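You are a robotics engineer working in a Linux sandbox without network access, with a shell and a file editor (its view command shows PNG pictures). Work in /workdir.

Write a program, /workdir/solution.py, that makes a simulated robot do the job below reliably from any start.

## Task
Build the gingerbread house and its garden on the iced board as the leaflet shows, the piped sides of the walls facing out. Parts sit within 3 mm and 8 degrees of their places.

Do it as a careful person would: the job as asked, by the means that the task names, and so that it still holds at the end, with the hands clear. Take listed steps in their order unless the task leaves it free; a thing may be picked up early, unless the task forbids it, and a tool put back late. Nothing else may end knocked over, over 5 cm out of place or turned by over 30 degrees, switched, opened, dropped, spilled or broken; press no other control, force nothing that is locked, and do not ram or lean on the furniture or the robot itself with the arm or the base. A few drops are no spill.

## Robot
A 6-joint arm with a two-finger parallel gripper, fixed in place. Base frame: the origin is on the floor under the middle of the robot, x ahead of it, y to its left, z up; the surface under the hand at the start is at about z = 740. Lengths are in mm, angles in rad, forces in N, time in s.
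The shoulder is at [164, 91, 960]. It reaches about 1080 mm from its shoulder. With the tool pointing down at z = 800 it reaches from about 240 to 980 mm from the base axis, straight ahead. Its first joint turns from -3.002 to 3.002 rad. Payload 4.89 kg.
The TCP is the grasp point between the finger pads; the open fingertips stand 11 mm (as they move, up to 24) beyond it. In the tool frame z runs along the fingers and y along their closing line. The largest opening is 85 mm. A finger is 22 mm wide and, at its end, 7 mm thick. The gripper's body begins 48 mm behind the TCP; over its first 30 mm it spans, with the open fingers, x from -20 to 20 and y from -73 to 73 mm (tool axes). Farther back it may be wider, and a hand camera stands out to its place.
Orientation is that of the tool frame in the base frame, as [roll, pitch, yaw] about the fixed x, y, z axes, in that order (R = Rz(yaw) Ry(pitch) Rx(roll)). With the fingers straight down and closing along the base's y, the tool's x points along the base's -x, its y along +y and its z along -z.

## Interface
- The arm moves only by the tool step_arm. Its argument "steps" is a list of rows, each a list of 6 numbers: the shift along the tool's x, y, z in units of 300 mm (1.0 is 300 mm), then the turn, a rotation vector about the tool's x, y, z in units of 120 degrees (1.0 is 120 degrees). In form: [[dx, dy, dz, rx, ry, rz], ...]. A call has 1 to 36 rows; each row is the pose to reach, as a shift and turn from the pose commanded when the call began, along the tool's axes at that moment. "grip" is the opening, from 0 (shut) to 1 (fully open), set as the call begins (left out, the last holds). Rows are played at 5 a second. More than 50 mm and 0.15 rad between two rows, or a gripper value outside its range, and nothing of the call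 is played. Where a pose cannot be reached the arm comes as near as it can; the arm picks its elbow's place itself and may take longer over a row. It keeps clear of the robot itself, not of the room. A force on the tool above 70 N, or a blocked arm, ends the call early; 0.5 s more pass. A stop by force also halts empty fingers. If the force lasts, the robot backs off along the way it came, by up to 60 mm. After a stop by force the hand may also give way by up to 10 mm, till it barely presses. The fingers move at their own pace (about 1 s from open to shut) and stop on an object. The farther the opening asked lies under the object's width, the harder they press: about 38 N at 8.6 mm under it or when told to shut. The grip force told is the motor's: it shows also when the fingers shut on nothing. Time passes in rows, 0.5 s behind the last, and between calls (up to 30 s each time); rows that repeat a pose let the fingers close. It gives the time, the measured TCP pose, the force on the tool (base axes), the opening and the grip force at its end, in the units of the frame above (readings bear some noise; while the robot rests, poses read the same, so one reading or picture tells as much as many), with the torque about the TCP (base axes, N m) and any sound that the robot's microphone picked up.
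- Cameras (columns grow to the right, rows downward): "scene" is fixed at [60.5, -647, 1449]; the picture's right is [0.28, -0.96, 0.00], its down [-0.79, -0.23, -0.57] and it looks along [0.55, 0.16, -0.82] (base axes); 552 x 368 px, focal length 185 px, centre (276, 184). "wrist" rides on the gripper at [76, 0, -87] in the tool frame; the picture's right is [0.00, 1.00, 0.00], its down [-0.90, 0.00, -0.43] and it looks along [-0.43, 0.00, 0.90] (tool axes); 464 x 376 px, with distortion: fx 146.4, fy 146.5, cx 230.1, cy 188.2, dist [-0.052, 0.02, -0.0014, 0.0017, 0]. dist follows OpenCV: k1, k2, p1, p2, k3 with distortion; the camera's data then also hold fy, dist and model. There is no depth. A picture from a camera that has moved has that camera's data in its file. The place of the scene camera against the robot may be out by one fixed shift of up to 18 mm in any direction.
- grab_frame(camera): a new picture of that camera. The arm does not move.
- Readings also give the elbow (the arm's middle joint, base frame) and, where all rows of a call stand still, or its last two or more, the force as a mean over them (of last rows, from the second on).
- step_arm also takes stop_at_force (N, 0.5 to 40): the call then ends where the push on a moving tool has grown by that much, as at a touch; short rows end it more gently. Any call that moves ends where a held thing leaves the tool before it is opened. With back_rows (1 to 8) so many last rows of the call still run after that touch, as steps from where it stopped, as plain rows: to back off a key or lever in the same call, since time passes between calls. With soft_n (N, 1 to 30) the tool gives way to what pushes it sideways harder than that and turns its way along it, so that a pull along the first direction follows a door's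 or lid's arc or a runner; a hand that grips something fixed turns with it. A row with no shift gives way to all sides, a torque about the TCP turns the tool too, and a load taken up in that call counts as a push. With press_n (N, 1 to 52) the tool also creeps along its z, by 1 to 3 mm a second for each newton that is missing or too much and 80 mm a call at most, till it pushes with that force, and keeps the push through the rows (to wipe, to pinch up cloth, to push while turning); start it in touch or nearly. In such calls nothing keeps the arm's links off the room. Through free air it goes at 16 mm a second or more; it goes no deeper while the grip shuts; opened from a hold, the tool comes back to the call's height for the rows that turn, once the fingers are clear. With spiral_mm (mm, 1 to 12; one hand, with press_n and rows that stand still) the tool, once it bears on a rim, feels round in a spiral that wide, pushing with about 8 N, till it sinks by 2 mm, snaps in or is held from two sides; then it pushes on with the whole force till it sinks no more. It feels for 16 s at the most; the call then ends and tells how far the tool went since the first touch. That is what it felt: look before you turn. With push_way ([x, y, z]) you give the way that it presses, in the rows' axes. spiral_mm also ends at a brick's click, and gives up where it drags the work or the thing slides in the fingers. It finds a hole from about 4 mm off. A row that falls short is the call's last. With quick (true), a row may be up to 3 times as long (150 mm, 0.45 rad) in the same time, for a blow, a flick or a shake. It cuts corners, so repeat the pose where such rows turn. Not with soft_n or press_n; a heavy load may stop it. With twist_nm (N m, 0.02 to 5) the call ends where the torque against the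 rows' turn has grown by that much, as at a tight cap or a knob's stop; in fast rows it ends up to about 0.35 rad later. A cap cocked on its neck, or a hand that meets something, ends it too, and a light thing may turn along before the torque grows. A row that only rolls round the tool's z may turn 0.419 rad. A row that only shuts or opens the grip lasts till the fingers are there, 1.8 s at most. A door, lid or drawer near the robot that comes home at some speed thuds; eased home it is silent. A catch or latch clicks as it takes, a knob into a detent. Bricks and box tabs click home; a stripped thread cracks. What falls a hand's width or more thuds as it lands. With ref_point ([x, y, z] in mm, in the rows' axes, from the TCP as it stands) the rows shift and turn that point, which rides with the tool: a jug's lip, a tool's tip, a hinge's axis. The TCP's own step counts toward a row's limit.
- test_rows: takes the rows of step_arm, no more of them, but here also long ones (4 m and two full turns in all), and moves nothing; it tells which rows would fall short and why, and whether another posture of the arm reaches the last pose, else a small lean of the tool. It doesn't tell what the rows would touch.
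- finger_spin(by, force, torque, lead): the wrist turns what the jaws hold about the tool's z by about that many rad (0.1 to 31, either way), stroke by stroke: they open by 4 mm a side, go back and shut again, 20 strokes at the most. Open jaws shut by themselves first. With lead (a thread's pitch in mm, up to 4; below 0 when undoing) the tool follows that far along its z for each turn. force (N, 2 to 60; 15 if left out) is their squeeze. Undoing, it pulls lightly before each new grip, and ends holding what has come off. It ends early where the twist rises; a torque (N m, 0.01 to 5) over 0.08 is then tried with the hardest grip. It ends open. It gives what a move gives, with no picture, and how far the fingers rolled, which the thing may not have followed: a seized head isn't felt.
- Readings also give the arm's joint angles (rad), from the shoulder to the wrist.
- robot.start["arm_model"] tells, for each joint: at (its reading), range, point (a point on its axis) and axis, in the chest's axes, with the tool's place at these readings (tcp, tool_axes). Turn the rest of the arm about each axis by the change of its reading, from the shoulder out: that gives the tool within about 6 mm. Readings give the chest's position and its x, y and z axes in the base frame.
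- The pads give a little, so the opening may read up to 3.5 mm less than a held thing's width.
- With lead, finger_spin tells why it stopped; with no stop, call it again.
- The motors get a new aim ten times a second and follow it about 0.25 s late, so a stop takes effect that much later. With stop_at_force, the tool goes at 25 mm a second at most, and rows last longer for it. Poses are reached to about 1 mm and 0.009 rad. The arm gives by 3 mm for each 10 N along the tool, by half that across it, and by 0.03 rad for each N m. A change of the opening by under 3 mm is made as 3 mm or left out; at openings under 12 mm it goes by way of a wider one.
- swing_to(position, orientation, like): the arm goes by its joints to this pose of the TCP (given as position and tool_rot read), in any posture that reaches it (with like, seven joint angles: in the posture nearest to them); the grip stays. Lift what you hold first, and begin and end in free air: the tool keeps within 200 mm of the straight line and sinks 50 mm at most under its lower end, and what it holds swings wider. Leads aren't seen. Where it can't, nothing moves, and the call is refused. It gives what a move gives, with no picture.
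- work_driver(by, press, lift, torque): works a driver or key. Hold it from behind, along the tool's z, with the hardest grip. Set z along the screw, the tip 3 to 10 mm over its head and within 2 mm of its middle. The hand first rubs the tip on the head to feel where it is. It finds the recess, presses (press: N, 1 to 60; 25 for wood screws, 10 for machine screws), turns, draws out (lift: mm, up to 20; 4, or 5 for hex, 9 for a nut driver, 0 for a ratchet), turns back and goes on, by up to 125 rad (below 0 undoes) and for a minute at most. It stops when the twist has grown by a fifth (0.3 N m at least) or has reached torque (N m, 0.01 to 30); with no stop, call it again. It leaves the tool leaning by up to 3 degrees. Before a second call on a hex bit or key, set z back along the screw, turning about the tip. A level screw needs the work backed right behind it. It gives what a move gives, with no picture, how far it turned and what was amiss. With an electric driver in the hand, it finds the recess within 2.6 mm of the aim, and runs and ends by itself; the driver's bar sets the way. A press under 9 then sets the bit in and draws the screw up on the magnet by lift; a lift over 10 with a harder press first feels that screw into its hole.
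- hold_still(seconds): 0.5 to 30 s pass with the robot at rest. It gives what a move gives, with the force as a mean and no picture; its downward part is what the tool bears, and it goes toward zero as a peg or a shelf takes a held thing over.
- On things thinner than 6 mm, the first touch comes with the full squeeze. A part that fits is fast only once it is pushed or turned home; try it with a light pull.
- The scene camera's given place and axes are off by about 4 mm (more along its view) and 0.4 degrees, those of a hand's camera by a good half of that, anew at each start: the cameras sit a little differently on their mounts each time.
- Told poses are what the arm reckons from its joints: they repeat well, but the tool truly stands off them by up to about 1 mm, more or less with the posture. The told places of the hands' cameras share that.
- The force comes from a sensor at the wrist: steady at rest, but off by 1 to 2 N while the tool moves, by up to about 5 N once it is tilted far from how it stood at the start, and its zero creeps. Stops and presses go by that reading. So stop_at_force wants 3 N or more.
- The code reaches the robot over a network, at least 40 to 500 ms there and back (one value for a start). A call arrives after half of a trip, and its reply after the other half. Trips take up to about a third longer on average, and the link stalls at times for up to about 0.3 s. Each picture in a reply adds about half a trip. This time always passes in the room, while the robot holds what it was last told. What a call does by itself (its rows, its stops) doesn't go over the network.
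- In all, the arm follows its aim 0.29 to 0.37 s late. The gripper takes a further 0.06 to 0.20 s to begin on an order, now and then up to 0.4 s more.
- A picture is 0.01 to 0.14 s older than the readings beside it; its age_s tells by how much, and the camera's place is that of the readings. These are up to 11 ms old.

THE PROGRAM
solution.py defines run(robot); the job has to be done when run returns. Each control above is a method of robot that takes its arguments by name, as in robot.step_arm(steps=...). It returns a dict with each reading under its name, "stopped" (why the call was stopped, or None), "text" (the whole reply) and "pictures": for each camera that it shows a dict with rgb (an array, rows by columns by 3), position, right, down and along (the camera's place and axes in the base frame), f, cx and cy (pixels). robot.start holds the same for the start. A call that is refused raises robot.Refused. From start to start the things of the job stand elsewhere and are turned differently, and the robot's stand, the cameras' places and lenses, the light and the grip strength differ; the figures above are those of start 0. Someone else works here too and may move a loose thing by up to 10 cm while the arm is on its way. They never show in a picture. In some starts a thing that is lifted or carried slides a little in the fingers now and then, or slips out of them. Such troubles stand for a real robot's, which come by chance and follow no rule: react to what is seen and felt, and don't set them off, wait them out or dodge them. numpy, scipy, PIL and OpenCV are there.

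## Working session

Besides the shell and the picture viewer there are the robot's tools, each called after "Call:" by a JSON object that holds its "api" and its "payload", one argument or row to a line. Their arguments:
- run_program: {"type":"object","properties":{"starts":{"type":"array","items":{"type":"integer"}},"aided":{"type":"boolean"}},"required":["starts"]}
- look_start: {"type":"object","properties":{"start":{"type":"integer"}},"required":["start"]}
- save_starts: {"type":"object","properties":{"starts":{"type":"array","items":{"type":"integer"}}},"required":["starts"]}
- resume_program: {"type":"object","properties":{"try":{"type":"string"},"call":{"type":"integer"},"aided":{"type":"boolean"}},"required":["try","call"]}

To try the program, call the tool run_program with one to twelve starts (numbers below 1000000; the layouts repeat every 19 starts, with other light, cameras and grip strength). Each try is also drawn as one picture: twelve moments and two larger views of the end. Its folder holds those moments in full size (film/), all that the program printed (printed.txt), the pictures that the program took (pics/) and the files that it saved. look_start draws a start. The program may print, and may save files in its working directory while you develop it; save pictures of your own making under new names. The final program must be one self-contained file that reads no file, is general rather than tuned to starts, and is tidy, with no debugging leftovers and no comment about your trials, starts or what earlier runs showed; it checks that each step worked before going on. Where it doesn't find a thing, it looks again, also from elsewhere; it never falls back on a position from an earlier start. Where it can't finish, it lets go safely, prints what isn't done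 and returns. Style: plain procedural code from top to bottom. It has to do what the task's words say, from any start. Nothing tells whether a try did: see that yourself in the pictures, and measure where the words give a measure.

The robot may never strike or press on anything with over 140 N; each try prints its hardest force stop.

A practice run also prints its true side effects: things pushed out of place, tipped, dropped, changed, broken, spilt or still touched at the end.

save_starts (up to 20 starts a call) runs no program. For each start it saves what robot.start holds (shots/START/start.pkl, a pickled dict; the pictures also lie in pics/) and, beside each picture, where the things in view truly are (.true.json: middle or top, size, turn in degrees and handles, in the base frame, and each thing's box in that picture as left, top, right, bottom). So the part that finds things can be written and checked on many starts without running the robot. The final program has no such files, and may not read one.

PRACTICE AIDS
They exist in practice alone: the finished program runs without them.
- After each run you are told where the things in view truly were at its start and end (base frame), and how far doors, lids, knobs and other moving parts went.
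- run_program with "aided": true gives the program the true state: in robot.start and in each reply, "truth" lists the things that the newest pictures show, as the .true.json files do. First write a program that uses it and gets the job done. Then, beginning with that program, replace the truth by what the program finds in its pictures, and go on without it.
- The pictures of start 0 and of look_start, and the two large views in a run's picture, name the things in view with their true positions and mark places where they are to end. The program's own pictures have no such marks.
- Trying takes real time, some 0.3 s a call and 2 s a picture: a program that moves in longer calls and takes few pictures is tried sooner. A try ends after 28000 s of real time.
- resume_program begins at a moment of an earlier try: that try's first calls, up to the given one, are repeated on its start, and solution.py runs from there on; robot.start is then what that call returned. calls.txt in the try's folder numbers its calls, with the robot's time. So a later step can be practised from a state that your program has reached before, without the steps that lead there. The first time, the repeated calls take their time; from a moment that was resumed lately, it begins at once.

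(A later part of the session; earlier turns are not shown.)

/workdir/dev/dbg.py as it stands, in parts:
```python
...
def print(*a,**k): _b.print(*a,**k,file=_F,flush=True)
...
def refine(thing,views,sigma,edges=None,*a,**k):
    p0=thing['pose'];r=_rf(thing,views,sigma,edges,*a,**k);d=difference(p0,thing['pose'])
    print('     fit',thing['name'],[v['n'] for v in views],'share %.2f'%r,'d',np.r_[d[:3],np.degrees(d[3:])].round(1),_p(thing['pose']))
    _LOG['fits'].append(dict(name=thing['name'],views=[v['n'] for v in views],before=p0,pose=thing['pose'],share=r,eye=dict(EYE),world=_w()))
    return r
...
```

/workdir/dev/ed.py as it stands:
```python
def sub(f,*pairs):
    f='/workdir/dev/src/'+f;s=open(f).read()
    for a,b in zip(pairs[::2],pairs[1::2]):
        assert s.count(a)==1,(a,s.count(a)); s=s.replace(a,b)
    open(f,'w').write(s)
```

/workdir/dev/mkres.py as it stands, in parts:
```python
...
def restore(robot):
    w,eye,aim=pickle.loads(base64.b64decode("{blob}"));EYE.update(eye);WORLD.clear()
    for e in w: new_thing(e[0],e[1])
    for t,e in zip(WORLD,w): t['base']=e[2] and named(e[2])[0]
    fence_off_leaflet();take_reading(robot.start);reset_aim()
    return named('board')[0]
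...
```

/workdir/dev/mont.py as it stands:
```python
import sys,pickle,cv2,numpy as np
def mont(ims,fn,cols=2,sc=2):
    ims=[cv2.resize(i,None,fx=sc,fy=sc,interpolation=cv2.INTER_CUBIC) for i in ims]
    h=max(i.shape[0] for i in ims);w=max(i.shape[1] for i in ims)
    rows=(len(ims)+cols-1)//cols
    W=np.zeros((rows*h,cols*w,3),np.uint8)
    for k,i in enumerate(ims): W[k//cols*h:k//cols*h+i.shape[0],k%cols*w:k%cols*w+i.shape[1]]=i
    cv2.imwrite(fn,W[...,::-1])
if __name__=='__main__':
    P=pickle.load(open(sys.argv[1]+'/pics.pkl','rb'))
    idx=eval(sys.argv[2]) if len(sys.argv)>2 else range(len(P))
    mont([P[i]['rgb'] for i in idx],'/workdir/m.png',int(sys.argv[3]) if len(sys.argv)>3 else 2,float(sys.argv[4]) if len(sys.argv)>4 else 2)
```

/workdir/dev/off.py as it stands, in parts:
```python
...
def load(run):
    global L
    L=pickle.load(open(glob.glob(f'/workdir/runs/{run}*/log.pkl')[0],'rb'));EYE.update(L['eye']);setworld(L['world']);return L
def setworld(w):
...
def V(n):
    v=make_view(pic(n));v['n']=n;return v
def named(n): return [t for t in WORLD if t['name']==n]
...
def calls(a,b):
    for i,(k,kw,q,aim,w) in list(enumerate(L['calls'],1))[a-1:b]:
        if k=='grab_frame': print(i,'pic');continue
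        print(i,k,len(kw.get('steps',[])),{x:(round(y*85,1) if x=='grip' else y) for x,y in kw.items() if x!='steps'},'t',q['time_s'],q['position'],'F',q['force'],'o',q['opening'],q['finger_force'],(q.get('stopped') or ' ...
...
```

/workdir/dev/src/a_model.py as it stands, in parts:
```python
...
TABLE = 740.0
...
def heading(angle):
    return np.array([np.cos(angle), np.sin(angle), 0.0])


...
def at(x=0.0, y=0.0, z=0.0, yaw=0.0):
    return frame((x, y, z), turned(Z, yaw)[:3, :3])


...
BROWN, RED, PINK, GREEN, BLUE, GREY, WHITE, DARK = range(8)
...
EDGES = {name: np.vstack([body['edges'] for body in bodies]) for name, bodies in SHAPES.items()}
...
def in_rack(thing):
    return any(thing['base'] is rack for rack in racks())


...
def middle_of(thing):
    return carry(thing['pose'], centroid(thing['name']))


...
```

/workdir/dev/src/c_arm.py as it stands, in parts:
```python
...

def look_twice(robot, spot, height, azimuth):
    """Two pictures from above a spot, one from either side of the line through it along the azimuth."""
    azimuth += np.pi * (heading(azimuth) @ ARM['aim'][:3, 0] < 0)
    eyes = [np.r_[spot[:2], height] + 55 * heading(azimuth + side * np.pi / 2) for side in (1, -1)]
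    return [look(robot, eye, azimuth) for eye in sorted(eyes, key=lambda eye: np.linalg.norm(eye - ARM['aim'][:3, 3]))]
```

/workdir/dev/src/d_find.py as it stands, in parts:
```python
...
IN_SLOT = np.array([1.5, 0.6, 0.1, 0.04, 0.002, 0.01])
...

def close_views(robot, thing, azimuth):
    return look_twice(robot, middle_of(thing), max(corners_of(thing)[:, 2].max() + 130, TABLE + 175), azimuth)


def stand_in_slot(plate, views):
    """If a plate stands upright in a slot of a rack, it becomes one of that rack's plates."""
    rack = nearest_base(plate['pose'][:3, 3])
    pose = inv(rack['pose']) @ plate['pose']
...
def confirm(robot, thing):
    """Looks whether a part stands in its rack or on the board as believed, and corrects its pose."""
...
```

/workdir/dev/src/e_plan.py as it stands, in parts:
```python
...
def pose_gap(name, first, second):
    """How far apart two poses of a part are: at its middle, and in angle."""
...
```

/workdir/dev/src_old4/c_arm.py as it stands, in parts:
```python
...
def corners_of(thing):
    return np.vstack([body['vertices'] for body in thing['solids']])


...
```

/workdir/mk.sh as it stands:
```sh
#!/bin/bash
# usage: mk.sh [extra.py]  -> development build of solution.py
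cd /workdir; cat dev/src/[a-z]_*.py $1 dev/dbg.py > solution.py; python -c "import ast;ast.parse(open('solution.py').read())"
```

```bash
cd /workdir && cat dev/src/e_plan.py dev/src/f_do.py
```

```text
# ---------------------------------------------------------------- the ways to hold a part

# Opposite points (x, z, x, z) on a plate's edge by which it can be taken when it lies flat.
EDGE_PAIRS = {
    'wall': [(x, 0, x, 66) for x in (0, 14, -14, 28, -28)],
    'window gable': [(52, 0, 59.5, 53), (-52, 0, -59.5, 53)],
    'doorway gable': [(52, 0, 59.5, 53), (-52, 0, -59.5, 53)],
    'door': [(-12, 24, 12, 24), (-12, 33, 12, 33), (0, 0, 0, 49.7)],
    'ridge': [(x, 0, x, 37) for x in (18, -18, 28, -28)],
    'forked tree': [(-23.5, 32, 23.5, 32), (-30, 10, 30, 10), (6, 0, 6, 70), (-6, 0, -6, 70)],
    'pointed tree': [(-23.5, 22, 23.5, 22), (-17.5, 42, 17.5, 42), (-30, 0, 30, 0)],
    'man': [(-21, 44.5, 21, 44.5), (0, 0, 0, 67.3)],
    'snowman': [(-14.3, 28, 14.3, 28), (0, 0, 0, 63)],
    'fence': [(-40, 16, 40, 16), (-40, 28, 40, 28)] + [(x, 0, x, 38) for x in (0, 17, -17)],
}


def hold(cost, point, closing, approach, width, depth=0.0, aside=0.0, firm=False, rough=False):
    """A hold with fingers that close along one direction and point along another, given in the part's frame.

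    The point lies between the pads, depth behind the fingertips and aside of their middle.
    A firm hold bears the full squeeze. A rough one is good only for setting the part down for a better one.
    """
    pinch = frame(point, np.column_stack([np.cross(closing, approach), closing, approach]))
    return {'cost': cost, 'pinch': pinch, 'hand': pinch @ at(-aside, 0, depth - tip_length(width)),
            'width': width, 'firm': firm, 'rough': rough}


def spun(vector, axis, degrees):
    return turned(axis, degrees * DEG)[:3, :3] @ vector


def face_holds(name):
    """Holds on a plate's faces, from all round it; the more of it between the pads, the better."""
    middle, body = centroid(name), SHAPES[name][0]
    pad = np.array([(x, back) for x in np.linspace(-10, 10, 11) for back in range(1, 36, 2)])
    found = []
    for angle in range(0, 360, 15):
        approach = spun(-Z, Y, angle)
        across = np.cross(Y, approach)
        for offset in range(-48, 49, 6):
            strip = SKINS[name][abs((SKINS[name] - middle) @ across - offset) < 20] - middle
            for depth in (13.5, 17.5, 23, 29, 35) if len(strip) else ():
                tips = middle + offset * across + ((strip @ approach).min() + depth) * approach
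                area = 4 * (body['distance'](tips + pad @ [across, -approach]) < 0).sum()
                if area > 110:
                    found.append(hold(500 / area + abs(offset) / 8, tips, Y, approach, 6, firm=True))
    return found


def edge_holds(name, pairs, normal):
    """Holds on opposite edges, with the fingers square to the face, leaning over it or along it."""
    leans = [(0, 0), (0, 7), (0, -7)] + [(side * lean, aside) for side in (1, -1)
                                         for lean, aside in ((20, 11), (35, 11), (45, 11), (52, 11), (80, 3))]
    found = []
    for a, b in np.array(pairs, float):
        closing, width, point = unit(b - a), np.linalg.norm(b - a), (a + b) / 2
        lever = np.linalg.norm(np.cross(centroid(name) - point, closing))
        for inward in (normal, -normal):
            for lean, aside in leans:
                approach = spun(inward, closing, lean)
                aside *= np.sign(np.cross(closing, approach) @ inward) if lean else 1
                found += [hold(2 + lever / 15 + cost + abs(aside) / 10, point + beyond * inward, closing, approach, width,
                               aside=aside, rough=name != 'roof' or lean != 0) for beyond, cost in ((1.8, 0), (0.4, 4))]
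    return found


def lollipop_holds(pose):
    """Holds on the ball, and from the ball to the stick's end, with the fingers closing level."""
    down = -pose[2, :3]
    level = X if down[2] > -0.95 else unit(np.cross(down, Y))
    found = []
    for turn in range(0, 180, 15):
        closing = spun(level, down, turn)
        found += [hold(5 * abs(closing[2]) + 25 / depth + abs(aside) / 6, 0 * Z, closing, spun(down, closing, lean), 18, depth, aside, firm=True)
                  for lean in (0, 15, -15, 30, -30, 40, -40, 50, -50)
                  for depth, aside in ((12, 0), (7, 0), (5, 5.5), (5, -5.5), (4, 7), (4, -7), (2.5, 0))]
    if abs(down[2]) < 0.25:
        along = np.cross(down, X) * np.sign(np.cross(down, X)[2])
        for turn in range(-15, 16, 3):
            closing = spun(along, down, turn)
            found += [hold(9 + (abs(aside) + abs(turn) / 3) ** 2 / 20, 4.5 * closing - 20.2 * along, closing, down, 50, 7.7, aside, rough=True)
                      for aside in np.linspace(-1, 1, 9) * (10.3 - abs(turn) / 3)]
    return found


def gumdrop_holds():
    """Holds on a roof's gumdrop, which let the tool lean against the roof's slope."""
    found = []
    for turn in range(0, 180, 15):
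        closing = heading(turn * DEG)
        found += [hold(9 + abs(lean) / 10, (7.5 + 5 * np.sin(abs(lean) * DEG)) * Z, closing, spun(-Z, closing, lean), 18,
                       aside=-6 * np.sign(lean)) for lean in range(-35, 36, 5)]
    return found


@lru_cache(maxsize=None)
def fixed_holds(name):
    if name == 'roof':
        return edge_holds(name, [((x, -33, 3), (x, 33, 3)) for x in range(-48, 49, 12)], Z) + gumdrop_holds()
    if name == 'chimney':
        return [hold(cost + extra, 4 * Z, closing, spun(-Z, closing, lean), width, depth)
                for cost, closing, width in ((0, X, 22), (1, Y, 20)) for lean in range(-180, 180, 5)
                for extra, depth in ((0, 4), (0.5, 1.5), (1, -0.5))]
    return face_holds(name) + edge_holds(name, [((a, 0, b), (c, 0, d)) for a, b, c, d in EDGE_PAIRS[name]], Y)


def holds(name, pose):
    """All holds on a part at a pose, each with the hand either way round."""
    found = lollipop_holds(pose) if name == 'lollipop' else fixed_holds(name)
    return found + [{**one, 'hand': one['hand'] * (-1, -1, 1, 1)} for one in found]


# ---------------------------------------------------------------- choosing a hold and a place

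def opening_for(width):
    return min(width + 9, 85)


@lru_cache(maxsize=None)
def swept_hand(width):
    """Points of the open hand on its way in."""
    return np.vstack([hand_points(opening_for(width)) - Z * back for back in (0, 12, 28)])


def fits_hand(name, option):
    """Tells whether the hand gets round the part itself."""
    return (distance_from(SHAPES[name], carry(option['hand'], swept_hand(option['width']))) > 1
            and distance_from(SHAPES[name], carry(option['hand'], hand_points(option['width']))) > -0.7)


def strain(tool, width, thing, heights):
    """A cost for the little room that the hand has at a pose; infinite if it cannot get there."""
    if not all(reachable(pose) for pose in (tool, raised(tool, 25), tool @ at(z=-40))) or height_over(heights, wrist_points(tool)) < 8:
        return np.inf
    room = clearance(carry(tool, np.vstack([swept_hand(width), hand_points(width)])), thing)
    return np.inf if room < 0.8 else 4 / min(room, 8) + 3 * (abs(roll_of(tool) - np.pi) > 150 * DEG)


def lean_cost(upright):
    """A cost for leaning the tool, given the cosine of its lean."""
    lean = np.arccos(np.clip(upright, -1, 1)) / DEG
    return np.where(lean < 58, (lean / 30) ** 2, np.inf)


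def choose_hold(thing, pose, places, rough, shuffle=0.0):
    """The best plan to take a part from a pose and set it down at one of the places (cost, pose), or None."""
    options = [option for option in holds(thing['name'], pose) if rough or not option['rough']]
    hands, goals = np.array([option['hand'] for option in options]), np.array([goal for _, goal in places])
    bounds = (np.array([option['cost'] for option in options]) + RANDOM.uniform(0, shuffle, len(options))
              + lean_cost(-hands[:, :3, 2] @ pose[2, :3]) + lean_cost(-goals[:, 2, :3] @ hands[:, :3, 2].T)
              + np.array([[cost] for cost, _ in places])).T
    heights, best, least = skyline(thing), None, np.inf
    for k in np.argsort(bounds.min(1)):
        if bounds[k].min() + 1 >= least:
            break
        option, tool = options[k], pose @ hands[k]
        taking = strain(tool, option['width'], thing, heights)
        if taking == np.inf or not fits_hand(thing['name'], option):
            continue
        for g in np.argsort(bounds[k])[:40]:
            if bounds[k, g] + taking + 0.5 >= least:
                break
            there = goals[g] @ hands[k]
            cost = bounds[k, g] + taking + strain(there, option['width'], thing, heights) + abs(roll_of(tool) - roll_of(there)) / 10
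            if cost < least:
                best, least = {**option, 'cost': cost, 'tool': tool, 'goal': goals[g]}, cost
    return best


def stood(name, attitude):
    """The attitude moved to stand on the origin, and the length along x of what would be inside a slot."""
    skin = carry(attitude, SKINS[name])
    foot = skin[skin[:, 2] < skin[:, 2].min() + SLOT_DEPTH - 0.5]
    return at(*-(foot.min(0) + foot.max(0))[:2] / 2, -foot[:, 2].min()) @ attitude, np.ptp(foot[:, 0])


def side_stances(name):
    """The attitudes, other than on its foot, in which a flat part can stand in a slot along x."""
    if name == 'roof':
        return [pointing((0, 0, 0), Y, Z), pointing((0, 0, 0), Y, -Z)]
    hull = cv2.convexHull(SHAPES[name][0]['outline'])[:, 0] - centroid(name)[::2]
    sides = [(a, unit(b - a), np.linalg.norm(b - a)) for a, b in zip(hull, np.roll(hull, -1, 0))]
    return [turned(Y, np.arctan2(way[1], way[0])) for a, way, length in sides if 4 < -a @ way < length - 4 and way[0] < 0.99]


def if_free(thing, base, cost, pose):
    """A list with the place (cost, pose) on a rack or the board, or an empty one if other things are in the way."""
    skin = carry(pose, SKINS[thing['name']])
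    room = min(distance_from(SHAPES[other['name']], carry(inv(other['pose']), skin))
               for other in WORLD if other is not thing and other is not base)
    return [(cost + 15 / room + np.linalg.norm(pose[:3, 3] - thing['pose'][:3, 3]) / 300, pose)] if room > 5 else []


def slot_places(thing, attitudes):
    """The free slots of the racks in which a part can stand in one of the attitudes."""
    return [place for stance, foot in (stood(thing['name'], attitude) for attitude in attitudes)
            for rack in racks() for x, y, length, _ in SLOTS[rack['name']] if length > foot + 0.9 for yaw in (0, np.pi)
            for place in if_free(thing, rack, 3 * (length < foot + 8), rack['pose'] @ at(x, y, RACK_TOP - SLOT_DEPTH, yaw) @ stance)]


def flat_places(thing, attitudes):
    """The free places on the front of the racks and the board at which a part can lie in one of the attitudes."""
    spots = [(rack, x, -95) for rack in racks() for x in (-45, 0, 45)] + [(base, -5, -62) for base in bases() if base['name'] == 'board']
    return [place for stance, _ in (stood(thing['name'], attitude) for attitude in attitudes)
            for base, x, y in spots for yaw in range(0, 360, 30)
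            for place in if_free(thing, base, 2 * (base['name'] == 'board'), base['pose'] @ at(x, y, TOPS[base['name']], yaw * DEG) @ stance)]


def parking_stages(thing):
    """Places at which a part can be set down for a new hold, in groups from the most useful one on."""
    name, resting = thing['name'], resting_attitudes(thing['name'])
    if name in PLATES:
        stages = [slot_places(thing, [at()]), slot_places(thing, side_stances(name)), flat_places(thing, resting)]
    elif name == 'roof':
        stages = [flat_places(thing, resting), slot_places(thing, side_stances(name))]
    elif name == 'chimney':
        stages = [flat_places(thing, resting[:1]), flat_places(thing, resting[1:])]
    else:
        places = [(cost, pose @ turn) for cost, pose in flat_places(thing, resting) for turn in symmetries(name)[::2]]
        stages = [places, [(cost, raised(pose, 5)) for cost, pose in places]]
    return [places for places in stages if places]


def symmetries(name):
    """The turns about its own z that leave a part as it is."""
    count = 1 if name in PIPED else 24 if name == 'lollipop' else 2
    return [at(yaw=2 * np.pi * k / count) for k in range(count)]


def pose_gap(name, first, second):
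    """How far apart two poses of a part are: at its middle, and in angle."""
    middle = (CORNERS[name].min(0) + CORNERS[name].max(0)) / 2
    angle = min(np.linalg.norm(difference(first, second @ turn)[3:]) for turn in symmetries(name))
    if name == 'lollipop':
        angle = np.arccos(min(1, first[:3, 2] @ second[:3, 2]))
    return np.linalg.norm(carry(first, middle) - carry(second, middle)), angle


def own_frame(name, pose):
    """A part's pose as it would be found: a lollipop's x lies level."""
    return pointing(pose[:3, 3], pose[:3, 2], np.cross(Z, pose[:3, 2])) if name == 'lollipop' else pose


def choose_detour(thing, pose, goals, stages, shuffle, depth):
    """A plan that sets a part down where it can be taken on toward its goal, by up to depth more detours, or None."""
    name = thing['name']
    axes = slice(2, 3) if name == 'lollipop' else slice(0, 3)
    for rank, places in enumerate(stages):
        plans = []
        for _ in range(12):
            plan = len(plans) < 3 - 2 * depth and places and choose_hold(thing, pose, places, True, shuffle)
            if not plan:
                break
            parked = own_frame(name, plan['goal'])
            ahead = [(goals, False)] * (name not in PLATES or rank == 0) + [(better, True) for better in stages[:rank]]
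            onward = next(filter(None, (choose_hold(thing, parked, *target) for target in ahead)), None)
            onward = onward or depth and choose_detour(thing, parked, goals, stages, 0, depth - 1)
            if onward:
                plans.append((plan['cost'] + onward['cost'], plan))
            places = [(cost, other) for cost, other in places
                      if np.linalg.norm(other[:3, 3] - parked[:3, 3]) > 100 or not np.allclose(other[:3, axes], parked[:3, axes], atol=0.1)]
        if plans:
            return min(plans, key=lambda pair: pair[0])[1]
    return None


def choose_plan(thing, goal, shuffle):
    """A plan for the next move that brings a part toward its goal, or None; and whether that move ends at the goal.

    A plate goes to its goal only from a slot of a rack, where its piped side can be seen.
    """
    goals = [(0, goal @ turn) for turn in symmetries(thing['name'])]
    if thing['name'] not in PLATES or in_rack(thing):
        plan = choose_hold(thing, thing['pose'], goals, False, shuffle)
        if plan:
            return plan, True
    if not choose_hold(thing, goal, goals, False):
        return None, False
    stages = parking_stages(thing)
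    return next(filter(None, (choose_detour(thing, thing['pose'], goals, stages, shuffle, depth) for depth in (0, 1))), None), False
# ---------------------------------------------------------------- taking and setting down

def squeeze(robot, plan):
    """Closes the fingers, only lightly unless the hold is firm. Tells whether they have the part."""
    width = plan['width']
    if plan['firm']:
        set_fingers(robot, 0)
        return width - 4 < ARM['opening'] < width + 1.5
    for under in (3.8, 6.9):
        set_fingers(robot, width - under)
        if ARM['squeeze'] > 3.5:
            return ARM['opening'] < width + 3
    return False


def let_go(robot, width):
    ARM['held'] = None
    set_fingers(robot, opening_for(width))
    move(robot, ARM['aim'] @ at(z=-40), step=15, rest=0)


def take(robot, thing, plan):
    """Grips a part. Tells whether that worked."""
    tool = plan['tool']
    if not travel(robot, tool @ at(z=-40), opening_for(plan['width'])) or coverage(thing, [snap(robot)]) < 0.35:
        return False
    move(robot, tool, step=5, rest=2, free=True, stop_at_force=5)
    if np.linalg.norm(difference(tool, ARM['pose'])[:3]) > 2 or not squeeze(robot, plan):
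        let_go(robot, plan['width'])
        return False
    ARM['grip'] = inv(tool @ nudges(difference(tool, ARM['pose']) * (1, 0, 1, 0, 1, 0))[0]) @ thing['pose']
    ARM['held'] = thing
    return True


def correct_grip(plan, view):
    """Measures in a picture how far a part that is held by its edges has swung between the fingers."""
    thing, pinch = ARM['held'], plan['pinch']
    swings = np.array([thing['pose'] @ pinch @ turned(Y, angle * DEG) @ inv(pinch) for angle in range(-70, 71, 2)])
    scores = likeness(EDGES[thing['name']], [view], swings, 3) - abs(np.arange(-70, 71, 2)) / 700
    thing['pose'] = swings[scores.argmax()]
    if refine(thing, [view], np.array([1, 0.3, 1, 0.02, 0.06, 0.02]), pivot=pinch) > 0.3:
        ARM['grip'] = inv(ARM['pose']) @ thing['pose']


def bear_down(robot, tool, height, plan):
    """Lowers the held part toward a height over its goal until it bears on something. Gives the height reached."""
    move(robot, raised(tool, height), step=3 if plan['firm'] else 1.5, rest=2, stop_at_force=4)
    return ARM['pose'][2, 3] - tool[2, 3]


def sink(robot, tool, plan):
    """Lowers the held part toward its goal for as long as it yields. Gives the height over the goal."""
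    height, before = bear_down(robot, tool, -1, plan), np.inf
    while 1.5 < height < before - 1:
        height, before = bear_down(robot, tool, -1, plan), height
    return height


def slide_in_fingers(robot, tool, height, gate, plan):
    """How far the held part has slid down, felt by touching the rim beside its first gate. Ends over that gate."""
    beside = at(*nearest_base(tool[:3, 3])['pose'][:3, :3] @ (3.5, 3.5, 0)) @ tool
    clear = gate + min(height, LONGEST_SLIDE) + 4
    move(robot, raised(tool, clear), raised(beside, clear), step=8)
    rim = gate + sink(robot, raised(beside, gate), plan)
    move(robot, raised(beside, rim + 8), raised(tool, rim + 8), rest=2, free=True)
    return max(rim - gate, 0)


def spiral(robot, tool, height):
    """Feels round under a light push for the slot. Gives the tool's goal, moved to where the slot was found, or None."""
    down = ARM['aim'][:3, :3].T @ -Z
    take_reading(robot.step_arm(steps=[[0] * 6] * 5, press_n=6, spiral_mm=4, push_way=down.tolist()))
    reset_aim()
    check_hold()
    if ARM['pose'][2, 3] - tool[2, 3] > height - 2:
        return None
    corners = carry(ARM['grip'], CORNERS[ARM['held']['name']])
    foot = corners[corners @ down > (corners @ down).max() - 3].mean(0)
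    return at(*(carry(ARM['pose'], foot) - carry(tool, foot))[:2]) @ tool


def peck(robot, tool, height, plan, count):
    """Tries spots ever farther round for the slot. Gives the tool's goal, moved to where the slot was found, or None."""
    for k in range(1, count + 1):
        tried = at(*(0.3 + 0.55 * np.sqrt(k)) * heading(2.4 * k)) @ tool
        move(robot, raised(ARM['aim'], 3), raised(tried, height + 3), rest=0)
        if bear_down(robot, tried, height - 3.5, plan) < height - 2.2:
            return tried
    return None


def seat(robot, tool, gates, plan):
    """Lowers the held part to its goal. Tells whether it got in far enough to be let go.

    Gates are the heights over the goal at which the part has to find into a slot.
    """
    height = sink(robot, tool, plan)
    if plan['firm'] and gates and height > gates[-1] - 1.5:
        tool = raised(tool, slide_in_fingers(robot, tool, height, gates[0], plan))
        height = sink(robot, tool, plan)
    for _ in gates:
        if height < gates[-1] - 1.5:
            break
        engaged = height < gates[0] - 1.5
        if plan['width'] == 6:
            tool = spiral(robot, tool, height)
        else:
            tool = peck(robot, tool, height, plan, 8 if engaged else 26)
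        if tool is None:
            return engaged
        height = sink(robot, tool, plan)
    return True


def gates_at(name, pose):
    """The gates of a place that is at most in a slot of a rack or the board."""
    corners = carry(pose, CORNERS[name])
    return [SLOT_DEPTH] if (corners[:, 2] - support_heights(corners)).min() < -6 else []


def set_down(robot, goal, gates, plan):
    """Carries the held part to a pose and lowers it there. Tells whether it may be let go."""
    thing, base = ARM['held'], nearest_base(goal[:3, 3])
    place, hover = inv(base['pose']) @ goal, max(gates, default=8) + 12
    tool = goal @ inv(ARM['grip'])
    for _ in range(3):
        if not travel(robot, overhead(tool, tool[2, 3] + hover + LONGEST_SLIDE - 6)):
            return False
        view, thing['pose'], before = snap(robot), ARM['pose'] @ ARM['grip'], tool
        if plan['rough'] and thing['name'] != 'lollipop':
            correct_grip(plan, view)
        if not fit_base(base, [view], 0.5):
            search_base(base, [view], base['pose'][:3, 3], 140)
        tool = base['pose'] @ place @ inv(ARM['grip'])
        if separation(before, tool) < 2.5:
            break
        if strain(tool, plan['width'], thing, skyline(thing)) == np.inf:
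            return False
    move(robot, raised(tool, hover), step=5, rest=2, free=True, stop_at_force=5)
    seated = seat(robot, tool, gates, plan)
    thing['pose'] = base['pose'] @ place
    if not seated:
        move(robot, raised(ARM['aim'], hover), step=8)
    return seated


def transfer(robot, thing, plan, gates):
    """Takes a part and sets it down as planned, or else puts it back. Tells whether it is at the plan's goal."""
    origin = thing['pose']
    if not take(robot, thing, plan):
        return False
    thing['base'] = None
    move(robot, raised(plan['tool'], 16), step=8, rest=0)
    arrived = set_down(robot, plan['goal'], gates, plan)
    if not arrived and not set_down(robot, origin, gates_at(thing['name'], origin), plan):
        put_down_here(robot)
    let_go(robot, plan['width'])
    return arrived


def straighten(robot, lollipop, goal):
    """Sets a lollipop that leans in its hole upright."""
    upright = at(*(goal - lollipop['pose'])[:2, 3] / 8) @ goal
    plan = choose_hold(lollipop, lollipop['pose'], [(0, pointing(upright[:3, 3], Z, lollipop['pose'][:3, 0]))], False)
    if plan and take(robot, lollipop, plan):
        move(robot, plan['goal'] @ inv(ARM['grip']), step=1.5, rest=3, stop_at_force=5)
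        lollipop['pose'] = plan['goal']
        let_go(robot, plan['width'])


def put_down_here(robot):
    """Lowers the held part until it bears on whatever is under it."""
    lowest = carry(ARM['pose'] @ ARM['grip'], CORNERS[ARM['held']['name']])[:, 2].min()
    move(robot, raised(ARM['aim'], TABLE - lowest), step=3, stop_at_force=4)
    ARM['held']['pose'] = ARM['pose'] @ ARM['grip']


def seek_dropped(robot):
    """Looks for the part that has just left the fingers. Gives it, or None."""
    thing, ARM['held'] = ARM['held'], None
    spot = carry(ARM['pose'] @ ARM['grip'], centroid(thing['name']))
    forget(thing)
    move(robot, overhead(ARM['aim'], ARM['aim'][2, 3] + 40), step=20, grip=opening_for(max(ARM['opening'], 33)) / 85)
    return seek(robot, thing['name'], spot)
```

```bash
cd /workdir && cat dev/dbg.py dev/off.py dev/lg.sh dev/t_plan.py dev/mkres.py dev/ed.py
```

```text
# ======== development wrapper
import pickle as _pk, time as _tm, traceback as _tb, builtins as _b
_LOG={'calls':[],'fits':[],'plans':[],'marks':[]}
_EV=[]
np.set_printoptions(precision=2,suppress=True,linewidth=170)
_F=open('log.txt','w')
def print(*a,**k): _b.print(*a,**k,file=_F,flush=True)
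def _p(T):
    z=T[:3,2];return '(%.1f,%.1f,%.1f yaw %.1f tilt %.1f)'%(*T[:3,3],np.degrees(yaw_of(T)),np.degrees(np.arccos(np.clip(z[2],-1,1))))
def _w(): return [(t['name'],t['pose'],t['base'] and t['base']['name']) for t in WORLD]
def _n(): return _LOG.get('n',0)
class _Rec:
    def __init__(s,r): s.r=r;s.start=r.start;s.Refused=r.Refused;s.n=0
    def __getattr__(s,k):
        def f(**kw):
            r=getattr(s.r,k)(**kw);s.n+=1
            q={a:b for a,b in r.items() if a!='pictures'}
            if r.get('pictures'):
                q['pictures']={c:{**p,'rgb':cv2.imencode('.png',p['rgb'])[1]} for c,p in r['pictures'].items()}
                for p in r['pictures'].values(): p['n']=s.n
            _LOG['calls'].append((k,kw,q,ARM.get('aim'),_w() if r.get('pictures') else None));_LOG['n']=s.n
            h=[l for l in r['text'].split('\n') if 'heard' in l]
            if h or (r.get('stopped') and 'changed by as much' not in r['stopped']): print('  !',s.n,(r['stopped'] or '')[:70],h)
            return r
        return f
_mv=make_view
def make_view(p):
    v=_mv(p);v['n']=p.get('n',0);return v
_rf=refine
def refine(thing,views,sigma,edges=None,*a,**k):
    p0=thing['pose'];r=_rf(thing,views,sigma,edges,*a,**k);d=difference(p0,thing['pose'])
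    print('     fit',thing['name'],[v['n'] for v in views],'share %.2f'%r,'d',np.r_[d[:3],np.degrees(d[3:])].round(1),_p(thing['pose']))
    _LOG['fits'].append(dict(name=thing['name'],views=[v['n'] for v in views],before=p0,pose=thing['pose'],share=r,eye=dict(EYE),world=_w()))
    return r
def _wrap(name,after,before=None):
    f=globals()[name]
    def g(*a,**k):
        if before: before(*a)
        t=_tm.process_time();r=f(*a,**k);s=after(r,*a)
        if s: print('  %s@%d:'%(name,_n()),s,'cpu %.0f'%(_tm.process_time()-t) if _tm.process_time()-t>4 else '')
        return r
    globals()[name]=g
def _ev(s): _EV.append(s);return s
def _pl(r,thing): 
    _LOG['plans'].append(dict(name=thing['name'],pose=thing['pose'],plan=r,world=_w(),n=_n()))
    return 'cost %.1f w %.0f tool %s -> %s goal %s'%(r['cost'],r['width'],_p(r['tool']),_p(r['goal']@r['hand']),_p(r['goal']))
_wrap('coverage',lambda r,t,v:'%s %.2f'%(t['name'],r))
_wrap('piping',lambda r,t,v,s:'%d %.3f'%(s,r))
_wrap('sightings',lambda r,n,v,*a:'%s %s'%(n,[_p(p) for p in r[:4]]))
_wrap('examine',lambda r,ro,n,g:'%s %s %s'%(n,r and _p(r['pose']),r and r['base'] and r['base']['name']))
_wrap('seek',lambda r,ro,n,s:_ev('seek-'+n[:4]+('' if r else '-NONE')))
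_wrap('confirm',lambda r,ro,t:None if r else _ev('unconf-'+t['name'][:4]))
_wrap('choose_plan',lambda r,t,*a:None if r[1] else _ev('det-'+t['name'][:4]) if r[0] else (_LOG['plans'].append(dict(name=t['name'],pose=t['pose'],plan=None,world=_w(),n=_n())),_ev('NOPLAN-'+t['name'][:4]))[1])
_wrap('straighten',lambda r,*a:_ev('str'))
_wrap('transfer',lambda r,*a:None,lambda ro,t,p,g:print('  plan@%d'%_n(),_pl(p,t),g))
_wrap('take',lambda r,ro,t,p:'opening %.1f force %.1f'%(ARM['opening'],ARM['squeeze']) if r else _ev('miss-'+t['name'][:4]))
_wrap('sink',lambda r,ro,t,p:'%.1f xy %s'%(r,(ARM['pose'][:2,3]-t[:2,3]).round(1)))
_wrap('slide_in_fingers',lambda r,*a:'%.1f'%r)
_wrap('spiral',lambda r,*a:'ok' if r is not None else _ev('nospiral-'+ARM['held']['name'][:4]))
_wrap('peck',lambda r,ro,t,*a:'ok %s'%(r[:2,3]-t[:2,3]) if r is not None else _ev('nopeck-'+ARM['held']['name'][:4]))
_wrap('seek_dropped',lambda r,*a:None,lambda ro:print('  ',_ev('DROP-'+ARM['held']['name'][:4]),_p(ARM['pose'])))
_wrap('search_base',lambda r,b,*a:(_ev('rebase') if len(WORLD)>21 else '')+' %s %s'%(b['name'],r))
_wrap('disturbed',lambda r,*a:_ev('amiss%s'%r) if r else 'none')
_wrap('build',lambda r,ro,b,n,p,*a:'done %s'%np.round(np.array(pose_gap(n,r['pose'],b['pose']@p))*(1,57.3),1) if r else _ev('FAIL-'+n[:4]),lambda ro,b,n,*a:print('=====',n,_n()))
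_run=run
def run(robot):
    t0=_tm.time();rec=_Rec(robot)
    _LOG['start']=robot.start
    try: _run(rec)
    except Exception: print(_tb.format_exc());_ev('EXCEPTION')
    _LOG['world']=_w();_LOG['eye']=EYE
    _pk.dump(_LOG,open('log.pkl','wb'))
    print('EVENTS',' '.join(_EV))
    _b.print(' '.join(_EV)[-300:],'|',open('log.txt').read().split('\n')[-3][:100])
    _b.print('calls',rec.n,'real %.0f'%(_tm.time()-t0),'cpu %.0f'%_tm.process_time())
import glob,pickle,sys,os,json,time
sys.path.insert(0,'/workdir/dev')
from mont import mont
exec(''.join(open(f).read() for f in sorted(glob.glob('/workdir/dev/src/[a-z]_*.py'))))
np.set_printoptions(precision=2,suppress=True,linewidth=170)
def P(T):
    z=T[:3,2];return '(%.1f,%.1f,%.1f yaw %.1f tilt %.1f)'%(*T[:3,3],np.degrees(yaw_of(T)),np.degrees(np.arccos(np.clip(z[2],-1,1))))
def load(run):
    global L
    L=pickle.load(open(glob.glob(f'/workdir/runs/{run}*/log.pkl')[0],'rb'));EYE.update(L['eye']);setworld(L['world']);return L
def setworld(w):
    WORLD[:]=[]
    for e in w: new_thing(e[0],e[1])
    for t,e in zip(WORLD,w):
        if len(e)>2: t['base']=e[2] and named(e[2])[0]; continue
        for b in bases():
            q=carry(inv(b['pose']),t['pose'][:3,3])
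            if t['name'] in PLATES and abs(q[0])<150 and abs(q[1])<140 and q[2]<25: t['base']=b
    if len(racks())==2: fence_off_leaflet()
def at_pic(n): setworld(L['calls'][n-1][4])
def pics(): return [i+1 for i,c in enumerate(L['calls']) if c[2].get('pictures')]
def pic(n):
    p=dict(list(L['calls'][n-1][2]['pictures'].values())[0]);p['rgb']=cv2.imdecode(p['rgb'],1);return p
def V(n):
    v=make_view(pic(n));v['n']=n;return v
def named(n): return [t for t in WORLD if t['name']==n]
def draw(v,things=None,sc=2,around=None,size=120,gain=1.0):
    im=cv2.resize(np.clip(v['rgb']*gain,0,255).astype(np.uint8),None,fx=sc,fy=sc,interpolation=cv2.INTER_CUBIC)
    D=render(v,WORLD)[0]
    for t in (WORLD if things is None else things):
        e=np.vstack([EDGES[t['name']],SLOT_EDGES[t['name']]]) if t['name'] in SLOTS else EDGES[t['name']]
        u,n,l,d=(a[0] for a in outline(e,v,t['pose'][None]))
        k=(l>0)&(D[index(v,u+2*n)]>d-6)
        for q in (u[k]+.5)*sc-.5:
            if abs(q).max()<1e4: cv2.circle(im,tuple(np.round(q*16).astype(int)),8 if sc<4 else 14,(0,255,255),-1,cv2.LINE_AA,4)
    if around is not None:
        c=(project(v,np.array(around,float))+.5)*sc;im=cv2.getRectSubPix(im,(int(size*sc),int(size*sc)),tuple(map(float,np.round(c)+.5)))
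    cv2.putText(im,str(v.get('n','')),(3,14),0,.5,(255,255,0),1)
    return im
def show(ims,cols=2,fn='m.png'): mont(ims,'/workdir/'+fn,cols,1)
def classes(v):
    col=np.array([[140,70,20],[255,0,0],[255,100,200],[0,200,0],[0,100,255],[150,150,150]])
    return np.clip(np.einsum('khw,kc->hwc',v['maps'][:6],col),0,255).astype(np.uint8)
def orth(v,T,z,w,h,res=.5,grid=10):
    x,y=np.meshgrid(np.arange(-w/2,w/2,res)+res/2,np.arange(h/2,-h/2,-res)-res/2)
    m=project(v,carry(T,np.stack([x,y,x*0+z],-1))).astype(np.float32)
    im=np.clip(cv2.remap(v['rgb'],m,None,cv2.INTER_CUBIC),0,255).astype(np.uint8)
    if grid:
        for gx in np.arange(-w/2,w/2,grid):
            for gy in np.arange(-h/2,h/2,grid):
                i,j=int(round((h/2-gy)/res)),int(round((gx+w/2)/res));im[i-1:i+1,j-1:j+1]=(255,255,0) if gx%50==0 or gy%50==0 else (0,255,255)
    return im
def why(tool,width,thing):
    h=skyline(thing); pts=carry(tool,np.vstack([swept_hand(width),hand_points(width)]))
    near=sorted((round(distance_from(SHAPES[o['name']],carry(inv(o['pose']),pts)),1),o['name']) for o in WORLD if o is not thing)[:2]
    return dict(reach=[reachable(p) for p in (tool,raised(tool,25),tool@at(z=-40))],stretch=np.round(wrist(tool[:3,3],tool[:3,2])[2:]),roll=round(roll_of(tool)/DEG),wrist=round(height_over(h,wrist_points(tool))),ground=round((pts[:,2]-ground(pts)).min(),1),near=near)
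def start_world(r):
    load(r); f=[f for f in L['fits'] if f['name']=='wall'][0]; setworld(f['world'])
    for t in named('lollipop'):
        c,a=t['pose'][:3,3],t['pose'][:3,2]
        if a[2]<.95:
            t['pose']=pointing(c,a,np.cross(Z,a)); l=levelled(t)
            if l is not None: t['pose']=l
    return named('board')[0]
def calls(a,b):
    for i,(k,kw,q,aim,w) in list(enumerate(L['calls'],1))[a-1:b]:
        if k=='grab_frame': print(i,'pic');continue
        print(i,k,len(kw.get('steps',[])),{x:(round(y*85,1) if x=='grip' else y) for x,y in kw.items() if x!='steps'},'t',q['time_s'],q['position'],'F',q['force'],'o',q['opening'],q['finger_force'],(q.get('stopped') or '')[:50])
def plan_world(k):
    p=[p for p in L['plans'] if p['n']==k][0]; setworld(p['world'])
    return [t for t in named(p['name']) if np.allclose(t['pose'],p['pose'])][0]
def PL(p): return p and 'cost %.1f w %d tips %s appr %s lean %.0f->%.0f goal %s'%(p['cost'],p['width'],carry(p['hand'],(0,0,tip_length(p['width']))).round(1),p['hand'][:3,2].round(2),np.degrees(np.arccos(min(1,-p['tool'][2,2]))),np.degrees(np.arccos(min(1,-(p['goal']@p['hand'])[2,2]))),P(p['goal']))
def chain(t,goal,n=5,quiet=False):
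    out=[]
    for k in range(n):
        t0=time.time(); fence_off_leaflet(); p,d=choose_plan(t,goal,0); out.append(p)
        if not quiet: print('  %.0fs'%(time.time()-t0),d,PL(p))
        if d or not p: return d,out
        t['pose']=own_frame(t['name'],p['goal']); t['base']=None
        if t['name'] in PLATES and t['pose'][2,2]>.99: t['base']=nearest_base(t['pose'][:3,3])
    return False,out
#!/bin/bash
# usage: lg.sh run [pattern]: condensed log
grep -v "     fit" /workdir/runs/$1*/log.txt | grep -v -E "piping|sightings" | cut -c1-200 | awk '/=====/{printf "\n"} {printf "%s |",$0}' | sed 's/  */ /g; s/coverage@[0-9]*: [a-z ]*/c/g; s/ | c0/ 0/g;s/opening //g;s/ yaw / /g;s/ tilt /\//g' | if [ -n "$2" ]; then grep -E "$2"; else sed 's/plan@[0-9]* cost \([0-9.]*\) w \([0-9]*\)[^|]*|/plan \1 w\2|/g'; fi | cut -c1-${3:-900}
exec(open('dev/off.py').read())
for r in sys.argv[1:]:
    load(r); f=[f for f in L['fits'] if f['name']=='wall'][0]; setworld(f['world']); board=named('board')[0]; print('##',r)
    for t in named('lollipop'):
        c,a=t['pose'][:3,3],t['pose'][:3,2]
        if a[2]<.95:
            t['pose']=pointing(c,a,np.cross(Z,a)); l=levelled(t)
            if l is not None: t['pose']=l
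    used=[]
    for name,place,gates in LEAFLET:
        sp=[t for t in named(name) if not any(t is u for u in used)]
        if not sp: continue
        thing=min(sp,key=lambda s:np.linalg.norm(s['pose'][:3,3]-carry(board['pose'],place[:3,3]))); used.append(thing)
        goals=[(0,board['pose']@place@t) for t in symmetries(name)]
        for k in range(3):
            t0=time.time(); p,d=choose_plan(thing,goals[0][1],0)
            if name not in PLATES or r==sys.argv[1] or not d:
                print(name,'%.1fs'%(time.time()-t0),'tilt %.0f'%np.degrees(np.arccos(thing['pose'][2,2])),'direct' if d else 'DETOUR',p and 'cost %.1f w %d tips %s appr %s lean %.0f->%.0f'%(p['cost'],p['width'],carry(p['hand'],(0,0,tip_length(p['width']))).round(1),p['hand'][:3,2].round(2),np.degrees(np.arccos(-p['tool'][2,2])),np.degrees(np.arccos(-(p['goal']@p['hand'])[2,2]))))
            if not p: break
            thing['pose']=p['goal']
            if d: break
            if name=='lollipop': c,a=thing['pose'][:3,3],thing['pose'][:3,2]; thing['pose']=pointing(c,a,np.cross(Z,a))
        thing['pose']=goals[0][1]
"""usage: mkres.py RUN CALL extra.py : solution.py for a resume, with the world as it was at the first picture after CALL"""
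import sys,glob,pickle,base64,numpy as np
L=pickle.load(open(glob.glob(f'/workdir/runs/{sys.argv[1]}*/log.pkl')[0],'rb'));n=int(sys.argv[2])
w=[c[4] for c in L['calls'][:n] if c[4]][-1]
blob=base64.b64encode(pickle.dumps((w,L['eye'],L['calls'][n][3]))).decode()
src=''.join(open(f).read() for f in sorted(glob.glob('/workdir/dev/src/[a-z]_*.py')))
src+=f'''
import pickle,base64
def named(n): return [t for t in WORLD if t['name']==n]
def restore(robot):
    w,eye,aim=pickle.loads(base64.b64decode("{blob}"));EYE.update(eye);WORLD.clear()
    for e in w: new_thing(e[0],e[1])
    for t,e in zip(WORLD,w): t['base']=e[2] and named(e[2])[0]
    fence_off_leaflet();take_reading(robot.start);reset_aim()
    return named('board')[0]
'''
src+=open(sys.argv[3]).read()
if len(sys.argv)>4: src+=open('/workdir/dev/dbg.py').read()
open('/workdir/solution.py','w').write(src)
def sub(f,*pairs):
    f='/workdir/dev/src/'+f;s=open(f).read()
    for a,b in zip(pairs[::2],pairs[1::2]):
        assert s.count(a)==1,(a,s.count(a)); s=s.replace(a,b)
    open(f,'w').write(s)
```

```bash
cd /workdir && ./mk.sh && cat > dev/t_snow.py <<'E'
exec(open('dev/off.py').read())
for r in ['021_start209','022_start233','022_start238','022_start239','022_start244','022_start241','022_start234']:
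    try: load(r)
    except Exception as e: print(r,e);continue
    fs=[f for f in L['fits'] if f['name']=='snowman' and any(e[0]=='snowman' and e[2]=='board' for e in f['world'])]
    for f in fs[:1]+fs[-1:]:
        setworld(f['world']);b=named('board')[0];t=named('snowman')[0];goal=b['pose']@at(112,-30,10);vs=[V(n) for n in f['views']]
        out=[]
        for e in (EDGES['snowman'],EDGES['snowman'][EDGES['snowman'][:,12]==DARK]):
          for g in (goal,goal@at(-45,8,0),goal@at(0,-25,0)):
            t['pose']=g;s=refine(t,vs,IN_SLOT*(.4,1,1,1,1,1),e,pivot=at());out.append('%.2f %s'%(s,np.round(np.array(pose_gap('snowman',t['pose'],g))*(1,57.3),1)))
        print(r,f['views'],'%.2f'%f['share'],' | '.join(out))
E
python dev/t_snow.py
```

```text
021_start209 [316, 318] 0.50 0.45 [0.1 0.2] | 0.06 [0.3 0.6] | 0.00 [0. 0.] | 0.45 [0.1 0.2] | 0.07 [1.  1.6] | 0.00 [0. 0.]
021_start209 [482, 484, 486, 488] 0.34 0.35 [0.7 1. ] | 0.01 [0.4 0.7] | 0.00 [0.5 0.8] | 0.27 [0.6 1. ] | 0.01 [0.2 0.3] | 0.01 [0.3 0.5]
022_start233 [416, 418] 0.36 0.30 [0.2 0.4] | 0.12 [1.1 1.7] | 0.00 [0. 0.] | 0.30 [0.2 0.4] | 0.09 [1.  1.7] | 0.00 [0. 0.]
022_start233 [416, 418] 0.36 0.30 [0.2 0.4] | 0.12 [1.1 1.7] | 0.00 [0. 0.] | 0.30 [0.2 0.4] | 0.09 [1.  1.7] | 0.00 [0. 0.]
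022_start238 [376, 378] 0.21 0.16 [0.9 1.6] | 0.12 [1.  1.7] | 0.00 [0. 0.] | 0.16 [0.9 1.6] | 0.03 [0.1 0.2] | 0.00 [0. 0.]
022_start238 [922, 924, 926, 928] 0.20 0.19 [0.4 0.7] | 0.06 [1.1 1.9] | 0.02 [0.  0.1] | 0.17 [0.9 1.6] | 0.02 [0.9 1.4] | 0.02 [0.  0.1]
022_start239 [332, 334] 0.29 0.28 [0.1 0.1] | 0.02 [0.4 0.6] | 0.00 [0. 0.] | 0.28 [0.1 0.1] | 0.06 [1.3 1.9] | 0.00 [0. 0.]
022_start239 [517, 519, 521, 523] 0.26 0.24 [0.6 0.5] | 0.05 [0.  0.1] | 0.01 [0.1 0.2] | 0.16 [0.8 1.2] | 0.03 [0. 0.] | 0.01 [0.3 0.5]
022_start244 [309, 311] 0.34 0.25 [0.2 0. ] | 0.07 [0.2 0. ] | 0.00 [0. 0.] | 0.25 [0.2 0. ] | 0.03 [0.6 1. ] | 0.00 [0. 0.]
022_start244 [428, 430, 432, 434] 0.28 0.26 [0.2 0.3] | 0.11 [0.4 0.7] | 0.02 [0.3 0.5] | 0.15 [0.2 0.1] | 0.05 [0.1 0.2] | 0.02 [0.6 1. ]
```

```bash
cd /workdir && python - <<'E'
exec(open('dev/ed.py').read())
sub('c_arm.py','''def look_twice(robot, spot, height, azimuth):''','''def look_twice(robot, spot, height, azimuth, aside=55):''',
'''+ 55 * heading(azimuth + side''','''+ aside * heading(azimuth + side''')
sub('d_find.py','''def close_views(robot, thing, azimuth):
    return look_twice(robot, middle_of(thing), max(corners_of(thing)[:, 2].max() + 130, TABLE + 175), azimuth)
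''','''def close_views(robot, thing, azimuth):
    """Two pictures of a thing. Against the icing the snowman shows only by its marks, so it is seen at a slant."""
    top = corners_of(thing)[:, 2].max()
    if thing['name'] == 'snowman' and not in_rack(thing):
        return look_twice(robot, middle_of(thing), max(top + 85, TABLE + 150), azimuth, 90)
    return look_twice(robot, middle_of(thing), max(top + 130, TABLE + 175), azimuth)
''')
E
python - <<'E'
exec(open('/workdir/dev/off.py').read())
load('022_start238');calls(368,379)
E
cat > dev/x_snow.py <<'E'
def run(robot):
    board=restore(robot)
    t=named('snowman')[0]; t['base']=board; t['pose']=board['pose']@at(112,-30,10)
    print('confirm',confirm(robot,t),pose_gap('snowman',t['pose'],board['pose']@at(112,-30,10)))
E
```

```text
368 step_arm 3 {} t 767.1 [353.8, -540.4, 812.2] F [0.4, -0.1, 0.2] o 3.5 40.2 
369 step_arm 18 {} t 771.5 [571.4, -394.1, 826.8] F [0.5, 0.0, 1.3] o 3.5 39.9 
370 pic
371 step_arm 2 {} t 773.0 [570.3, -394.3, 824.5] F [0.8, 0.1, 1.0] o 3.5 40.3 
372 step_arm 10 {'stop_at_force': 4} t 775.8 [570.6, -394.4, 802.5] F [0.5, 0.3, 3.4] o 3.5 40.0 
373 step_arm 3 {'grip': 15.0} t 777.5 [570.7, -394.3, 801.5] F [0.7, 0.0, 1.0] o 14.8 0.1 
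374 step_arm 3 {} t 778.9 [570.6, -394.3, 841.0] F [0.4, 0.1, 0.1] o 14.8 0.1 
375 step_arm 7 {} t 781.1 [660.8, -418.7, 855.8] F [-0.1, 0.1, 0.7] o 14.8 0.1 
376 pic
377 step_arm 8 {} t 783.8 [574.4, -487.9, 875.8] F [0.3, -0.2, 1.2] o 14.8 0.0 
378 pic
379 step_arm 9 {'grip': 15.0} t 787.2 [570.1, -393.5, 845.7] F [0.3, 0.2, 1.0] o 14.8 0.0 
```

```bash
cd /workdir && ls runs | tr '\n' ' '; time python dev/t_plan.py 022_start235 2>&1 | cut -c1-150
```

```text
002_start1 003_start0 004_start0 005_start18 006_start12 006_start18 006_start8 007_start18 008_start18 009_start18 010_start18 011_start18 012_start18 013_start1 014_start3 014_start6 014_start7 014_start8 015_start13 015_start15 015_start3 015_start7 015_start8 015_start9 016_start12 016_start8 017_start8 018_start18 019_start190 019_start191 019_start192 019_start193 019_start194 019_start195 019_start196 019_start197 019_start199 019_start200 019_start201 019_start203 020_start197 021_start209 021_start218 022_start231 022_start233 022_start234 022_start235 022_start238 022_start239 022_start241 022_start244 023_start231 023_start235 024_start238 025_start238 026_start238 027_start238 028_start238 029_start238 030_start238 031_start238 ## 022_start235
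wall 0.2s tilt 0 direct cost 1.7 w 6 tips [ 0.  0. 31.] appr [ 0.  0. -1.] lean 0->0
wall 0.0s tilt 0 direct cost 1.9 w 6 tips [ 0.  0. 31.] appr [ 0.  0. -1.] lean 0->0
window gable 0.2s tilt 0 direct cost 1.9 w 6 tips [ 0.  0. 55.] appr [ 0.  0. -1.] lean 0->0
doorway gable 0.2s tilt 0 direct cost 1.8 w 6 tips [ 0.  0. 55.] appr [ 0.  0. -1.] lean 0->0
door 0.8s tilt 0 direct cost 4.0 w 6 tips [-6.   0.  26.7] appr [ 0.  0. -1.] lean 0->0
roof 0.1s tilt 20 direct cost 12.8 w 18 tips [ 0.   5.4 12.1] appr [ 0.    0.42 -0.91] lean 5->15
roof 0.1s tilt 0 direct cost 7.6 w 66 tips [0.  0.  1.2] appr [ 0.  0. -1.] lean 0->40
ridge 1.1s tilt 0 direct cost 5.4 w 6 tips [ 0.   0.  23.5] appr [ 0.  0. -1.] lean 0->0
chimney 0.1s tilt 0 direct cost 1.0 w 22 tips [0. 0. 0.] appr [ 0.  0. -1.] lean 0->0
forked tree 0.2s tilt 0 direct cost 2.0 w 6 tips [ 0.  0. 35.] appr [ 0.  0. -1.] lean 0->0
forked tree 0.1s tilt 0 direct cost 2.2 w 6 tips [ 0.  0. 35.] appr [ 0.  0. -1.] lean 0->0
pointed tree 0.9s tilt 0 direct cost 5.5 w 6 tips [ 0.   0.  62.5] appr [ 0.  0. -1.] lean 0->0
pointed tree 0.9s tilt 0 direct cost 5.5 w 6 tips [ 0.   0.  62.5] appr [ 0.  0. -1.] lean 0->0
snowman 0.2s tilt 0 direct cost 1.9 w 6 tips [ 0.  0. 28.] appr [ 0.  0. -1.] lean 0->0
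man 0.2s tilt 0 direct cost 2.1 w 6 tips [ 0.   0.  38.3] appr [ 0.  0. -1.] lean 0->0
man 0.0s tilt 0 direct cost 1.9 w 6 tips [ 0.   0.  32.3] appr [ 0.  0. -1.] lean 0->0
lollipop 0.3s tilt 1 direct cost 3.1 w 18 tips [ -0.1  -0.  -12. ] appr [-0.01 -0.   -1.  ] lean 0->1
lollipop 0.5s tilt 80 direct cost 14.1 w 18 tips [-1.9 -0.4 -7.2] appr [-0.13 -0.77 -0.62] lean 30->51
fence 0.2s tilt 0 direct cost 3.1 w 6 tips [ 0.  0. 15.] appr [ 0.  0. -1.] lean 0->0
fence 0.1s tilt 0 direct cost 3.1 w 6 tips [ 0.  0. 15.] appr [ 0.  0. -1.] lean 0->0
real	0m6.868s
user	0m6.826s
sys	0m0.119s
```

```bash
cd /workdir && python dev/mkres.py 022_start238 374 dev/x_snow.py dbg && for r in 019_start199 019_start200; do python dev/t_plan.py 022_start235 $r 2>&1 | sed -n '/## 019/,$p' | cut -c1-150; done
```

```text
## 019_start199
roof 0.7s tilt 12 direct cost 13.1 w 18 tips [-1.4  5.3 12.1] appr [-0.11  0.41 -0.91] lean 15->17
roof 0.1s tilt 0 direct cost 7.6 w 66 tips [0.  0.  1.2] appr [ 0.  0. -1.] lean 0->40
chimney 0.0s tilt 0 direct cost 1.1 w 22 tips [0. 0. 0.] appr [ 0.  0. -1.] lean 0->0
lollipop 4.9s tilt 125 DETOUR cost 12.8 w 18 tips [0.  0.7 8. ] appr [ 0.   -0.82  0.57] lean nan->45
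lollipop 0.5s tilt 80 direct cost 12.5 w 18 tips [-0.  -0.3 -7.4] appr [-0.   -0.77 -0.64] lean 30->50
lollipop 0.5s tilt 1 direct cost 3.1 w 18 tips [  0.   -0.2 -12. ] appr [ 0.   -0.02 -1.  ] lean 0->1
## 019_start200
roof 0.1s tilt 0 direct cost 7.6 w 66 tips [0.  0.  1.2] appr [ 0.  0. -1.] lean 0->40
roof 0.9s tilt 0 direct cost 13.5 w 18 tips [ 0.  -5.4 12.1] appr [ 0.   -0.42 -0.91] lean 25->15
chimney 0.0s tilt 0 direct cost 1.1 w 22 tips [0. 0. 0.] appr [ 0.  0. -1.] lean 0->0
lollipop 0.3s tilt 80 direct cost 12.4 w 18 tips [-0.  -0.3 -7.4] appr [-0.   -0.77 -0.64] lean 30->50
lollipop 13.1s tilt 80 DETOUR cost 16.4 w 50 tips [ -0.   -4.9 -16.8] appr [-0.   -0.99 -0.17] lean 0->0
lollipop 0.3s tilt 80 direct cost 12.6 w 18 tips [ 0.  -0.3 -7.4] appr [ 0.   -0.77 -0.64] lean 30->50
```

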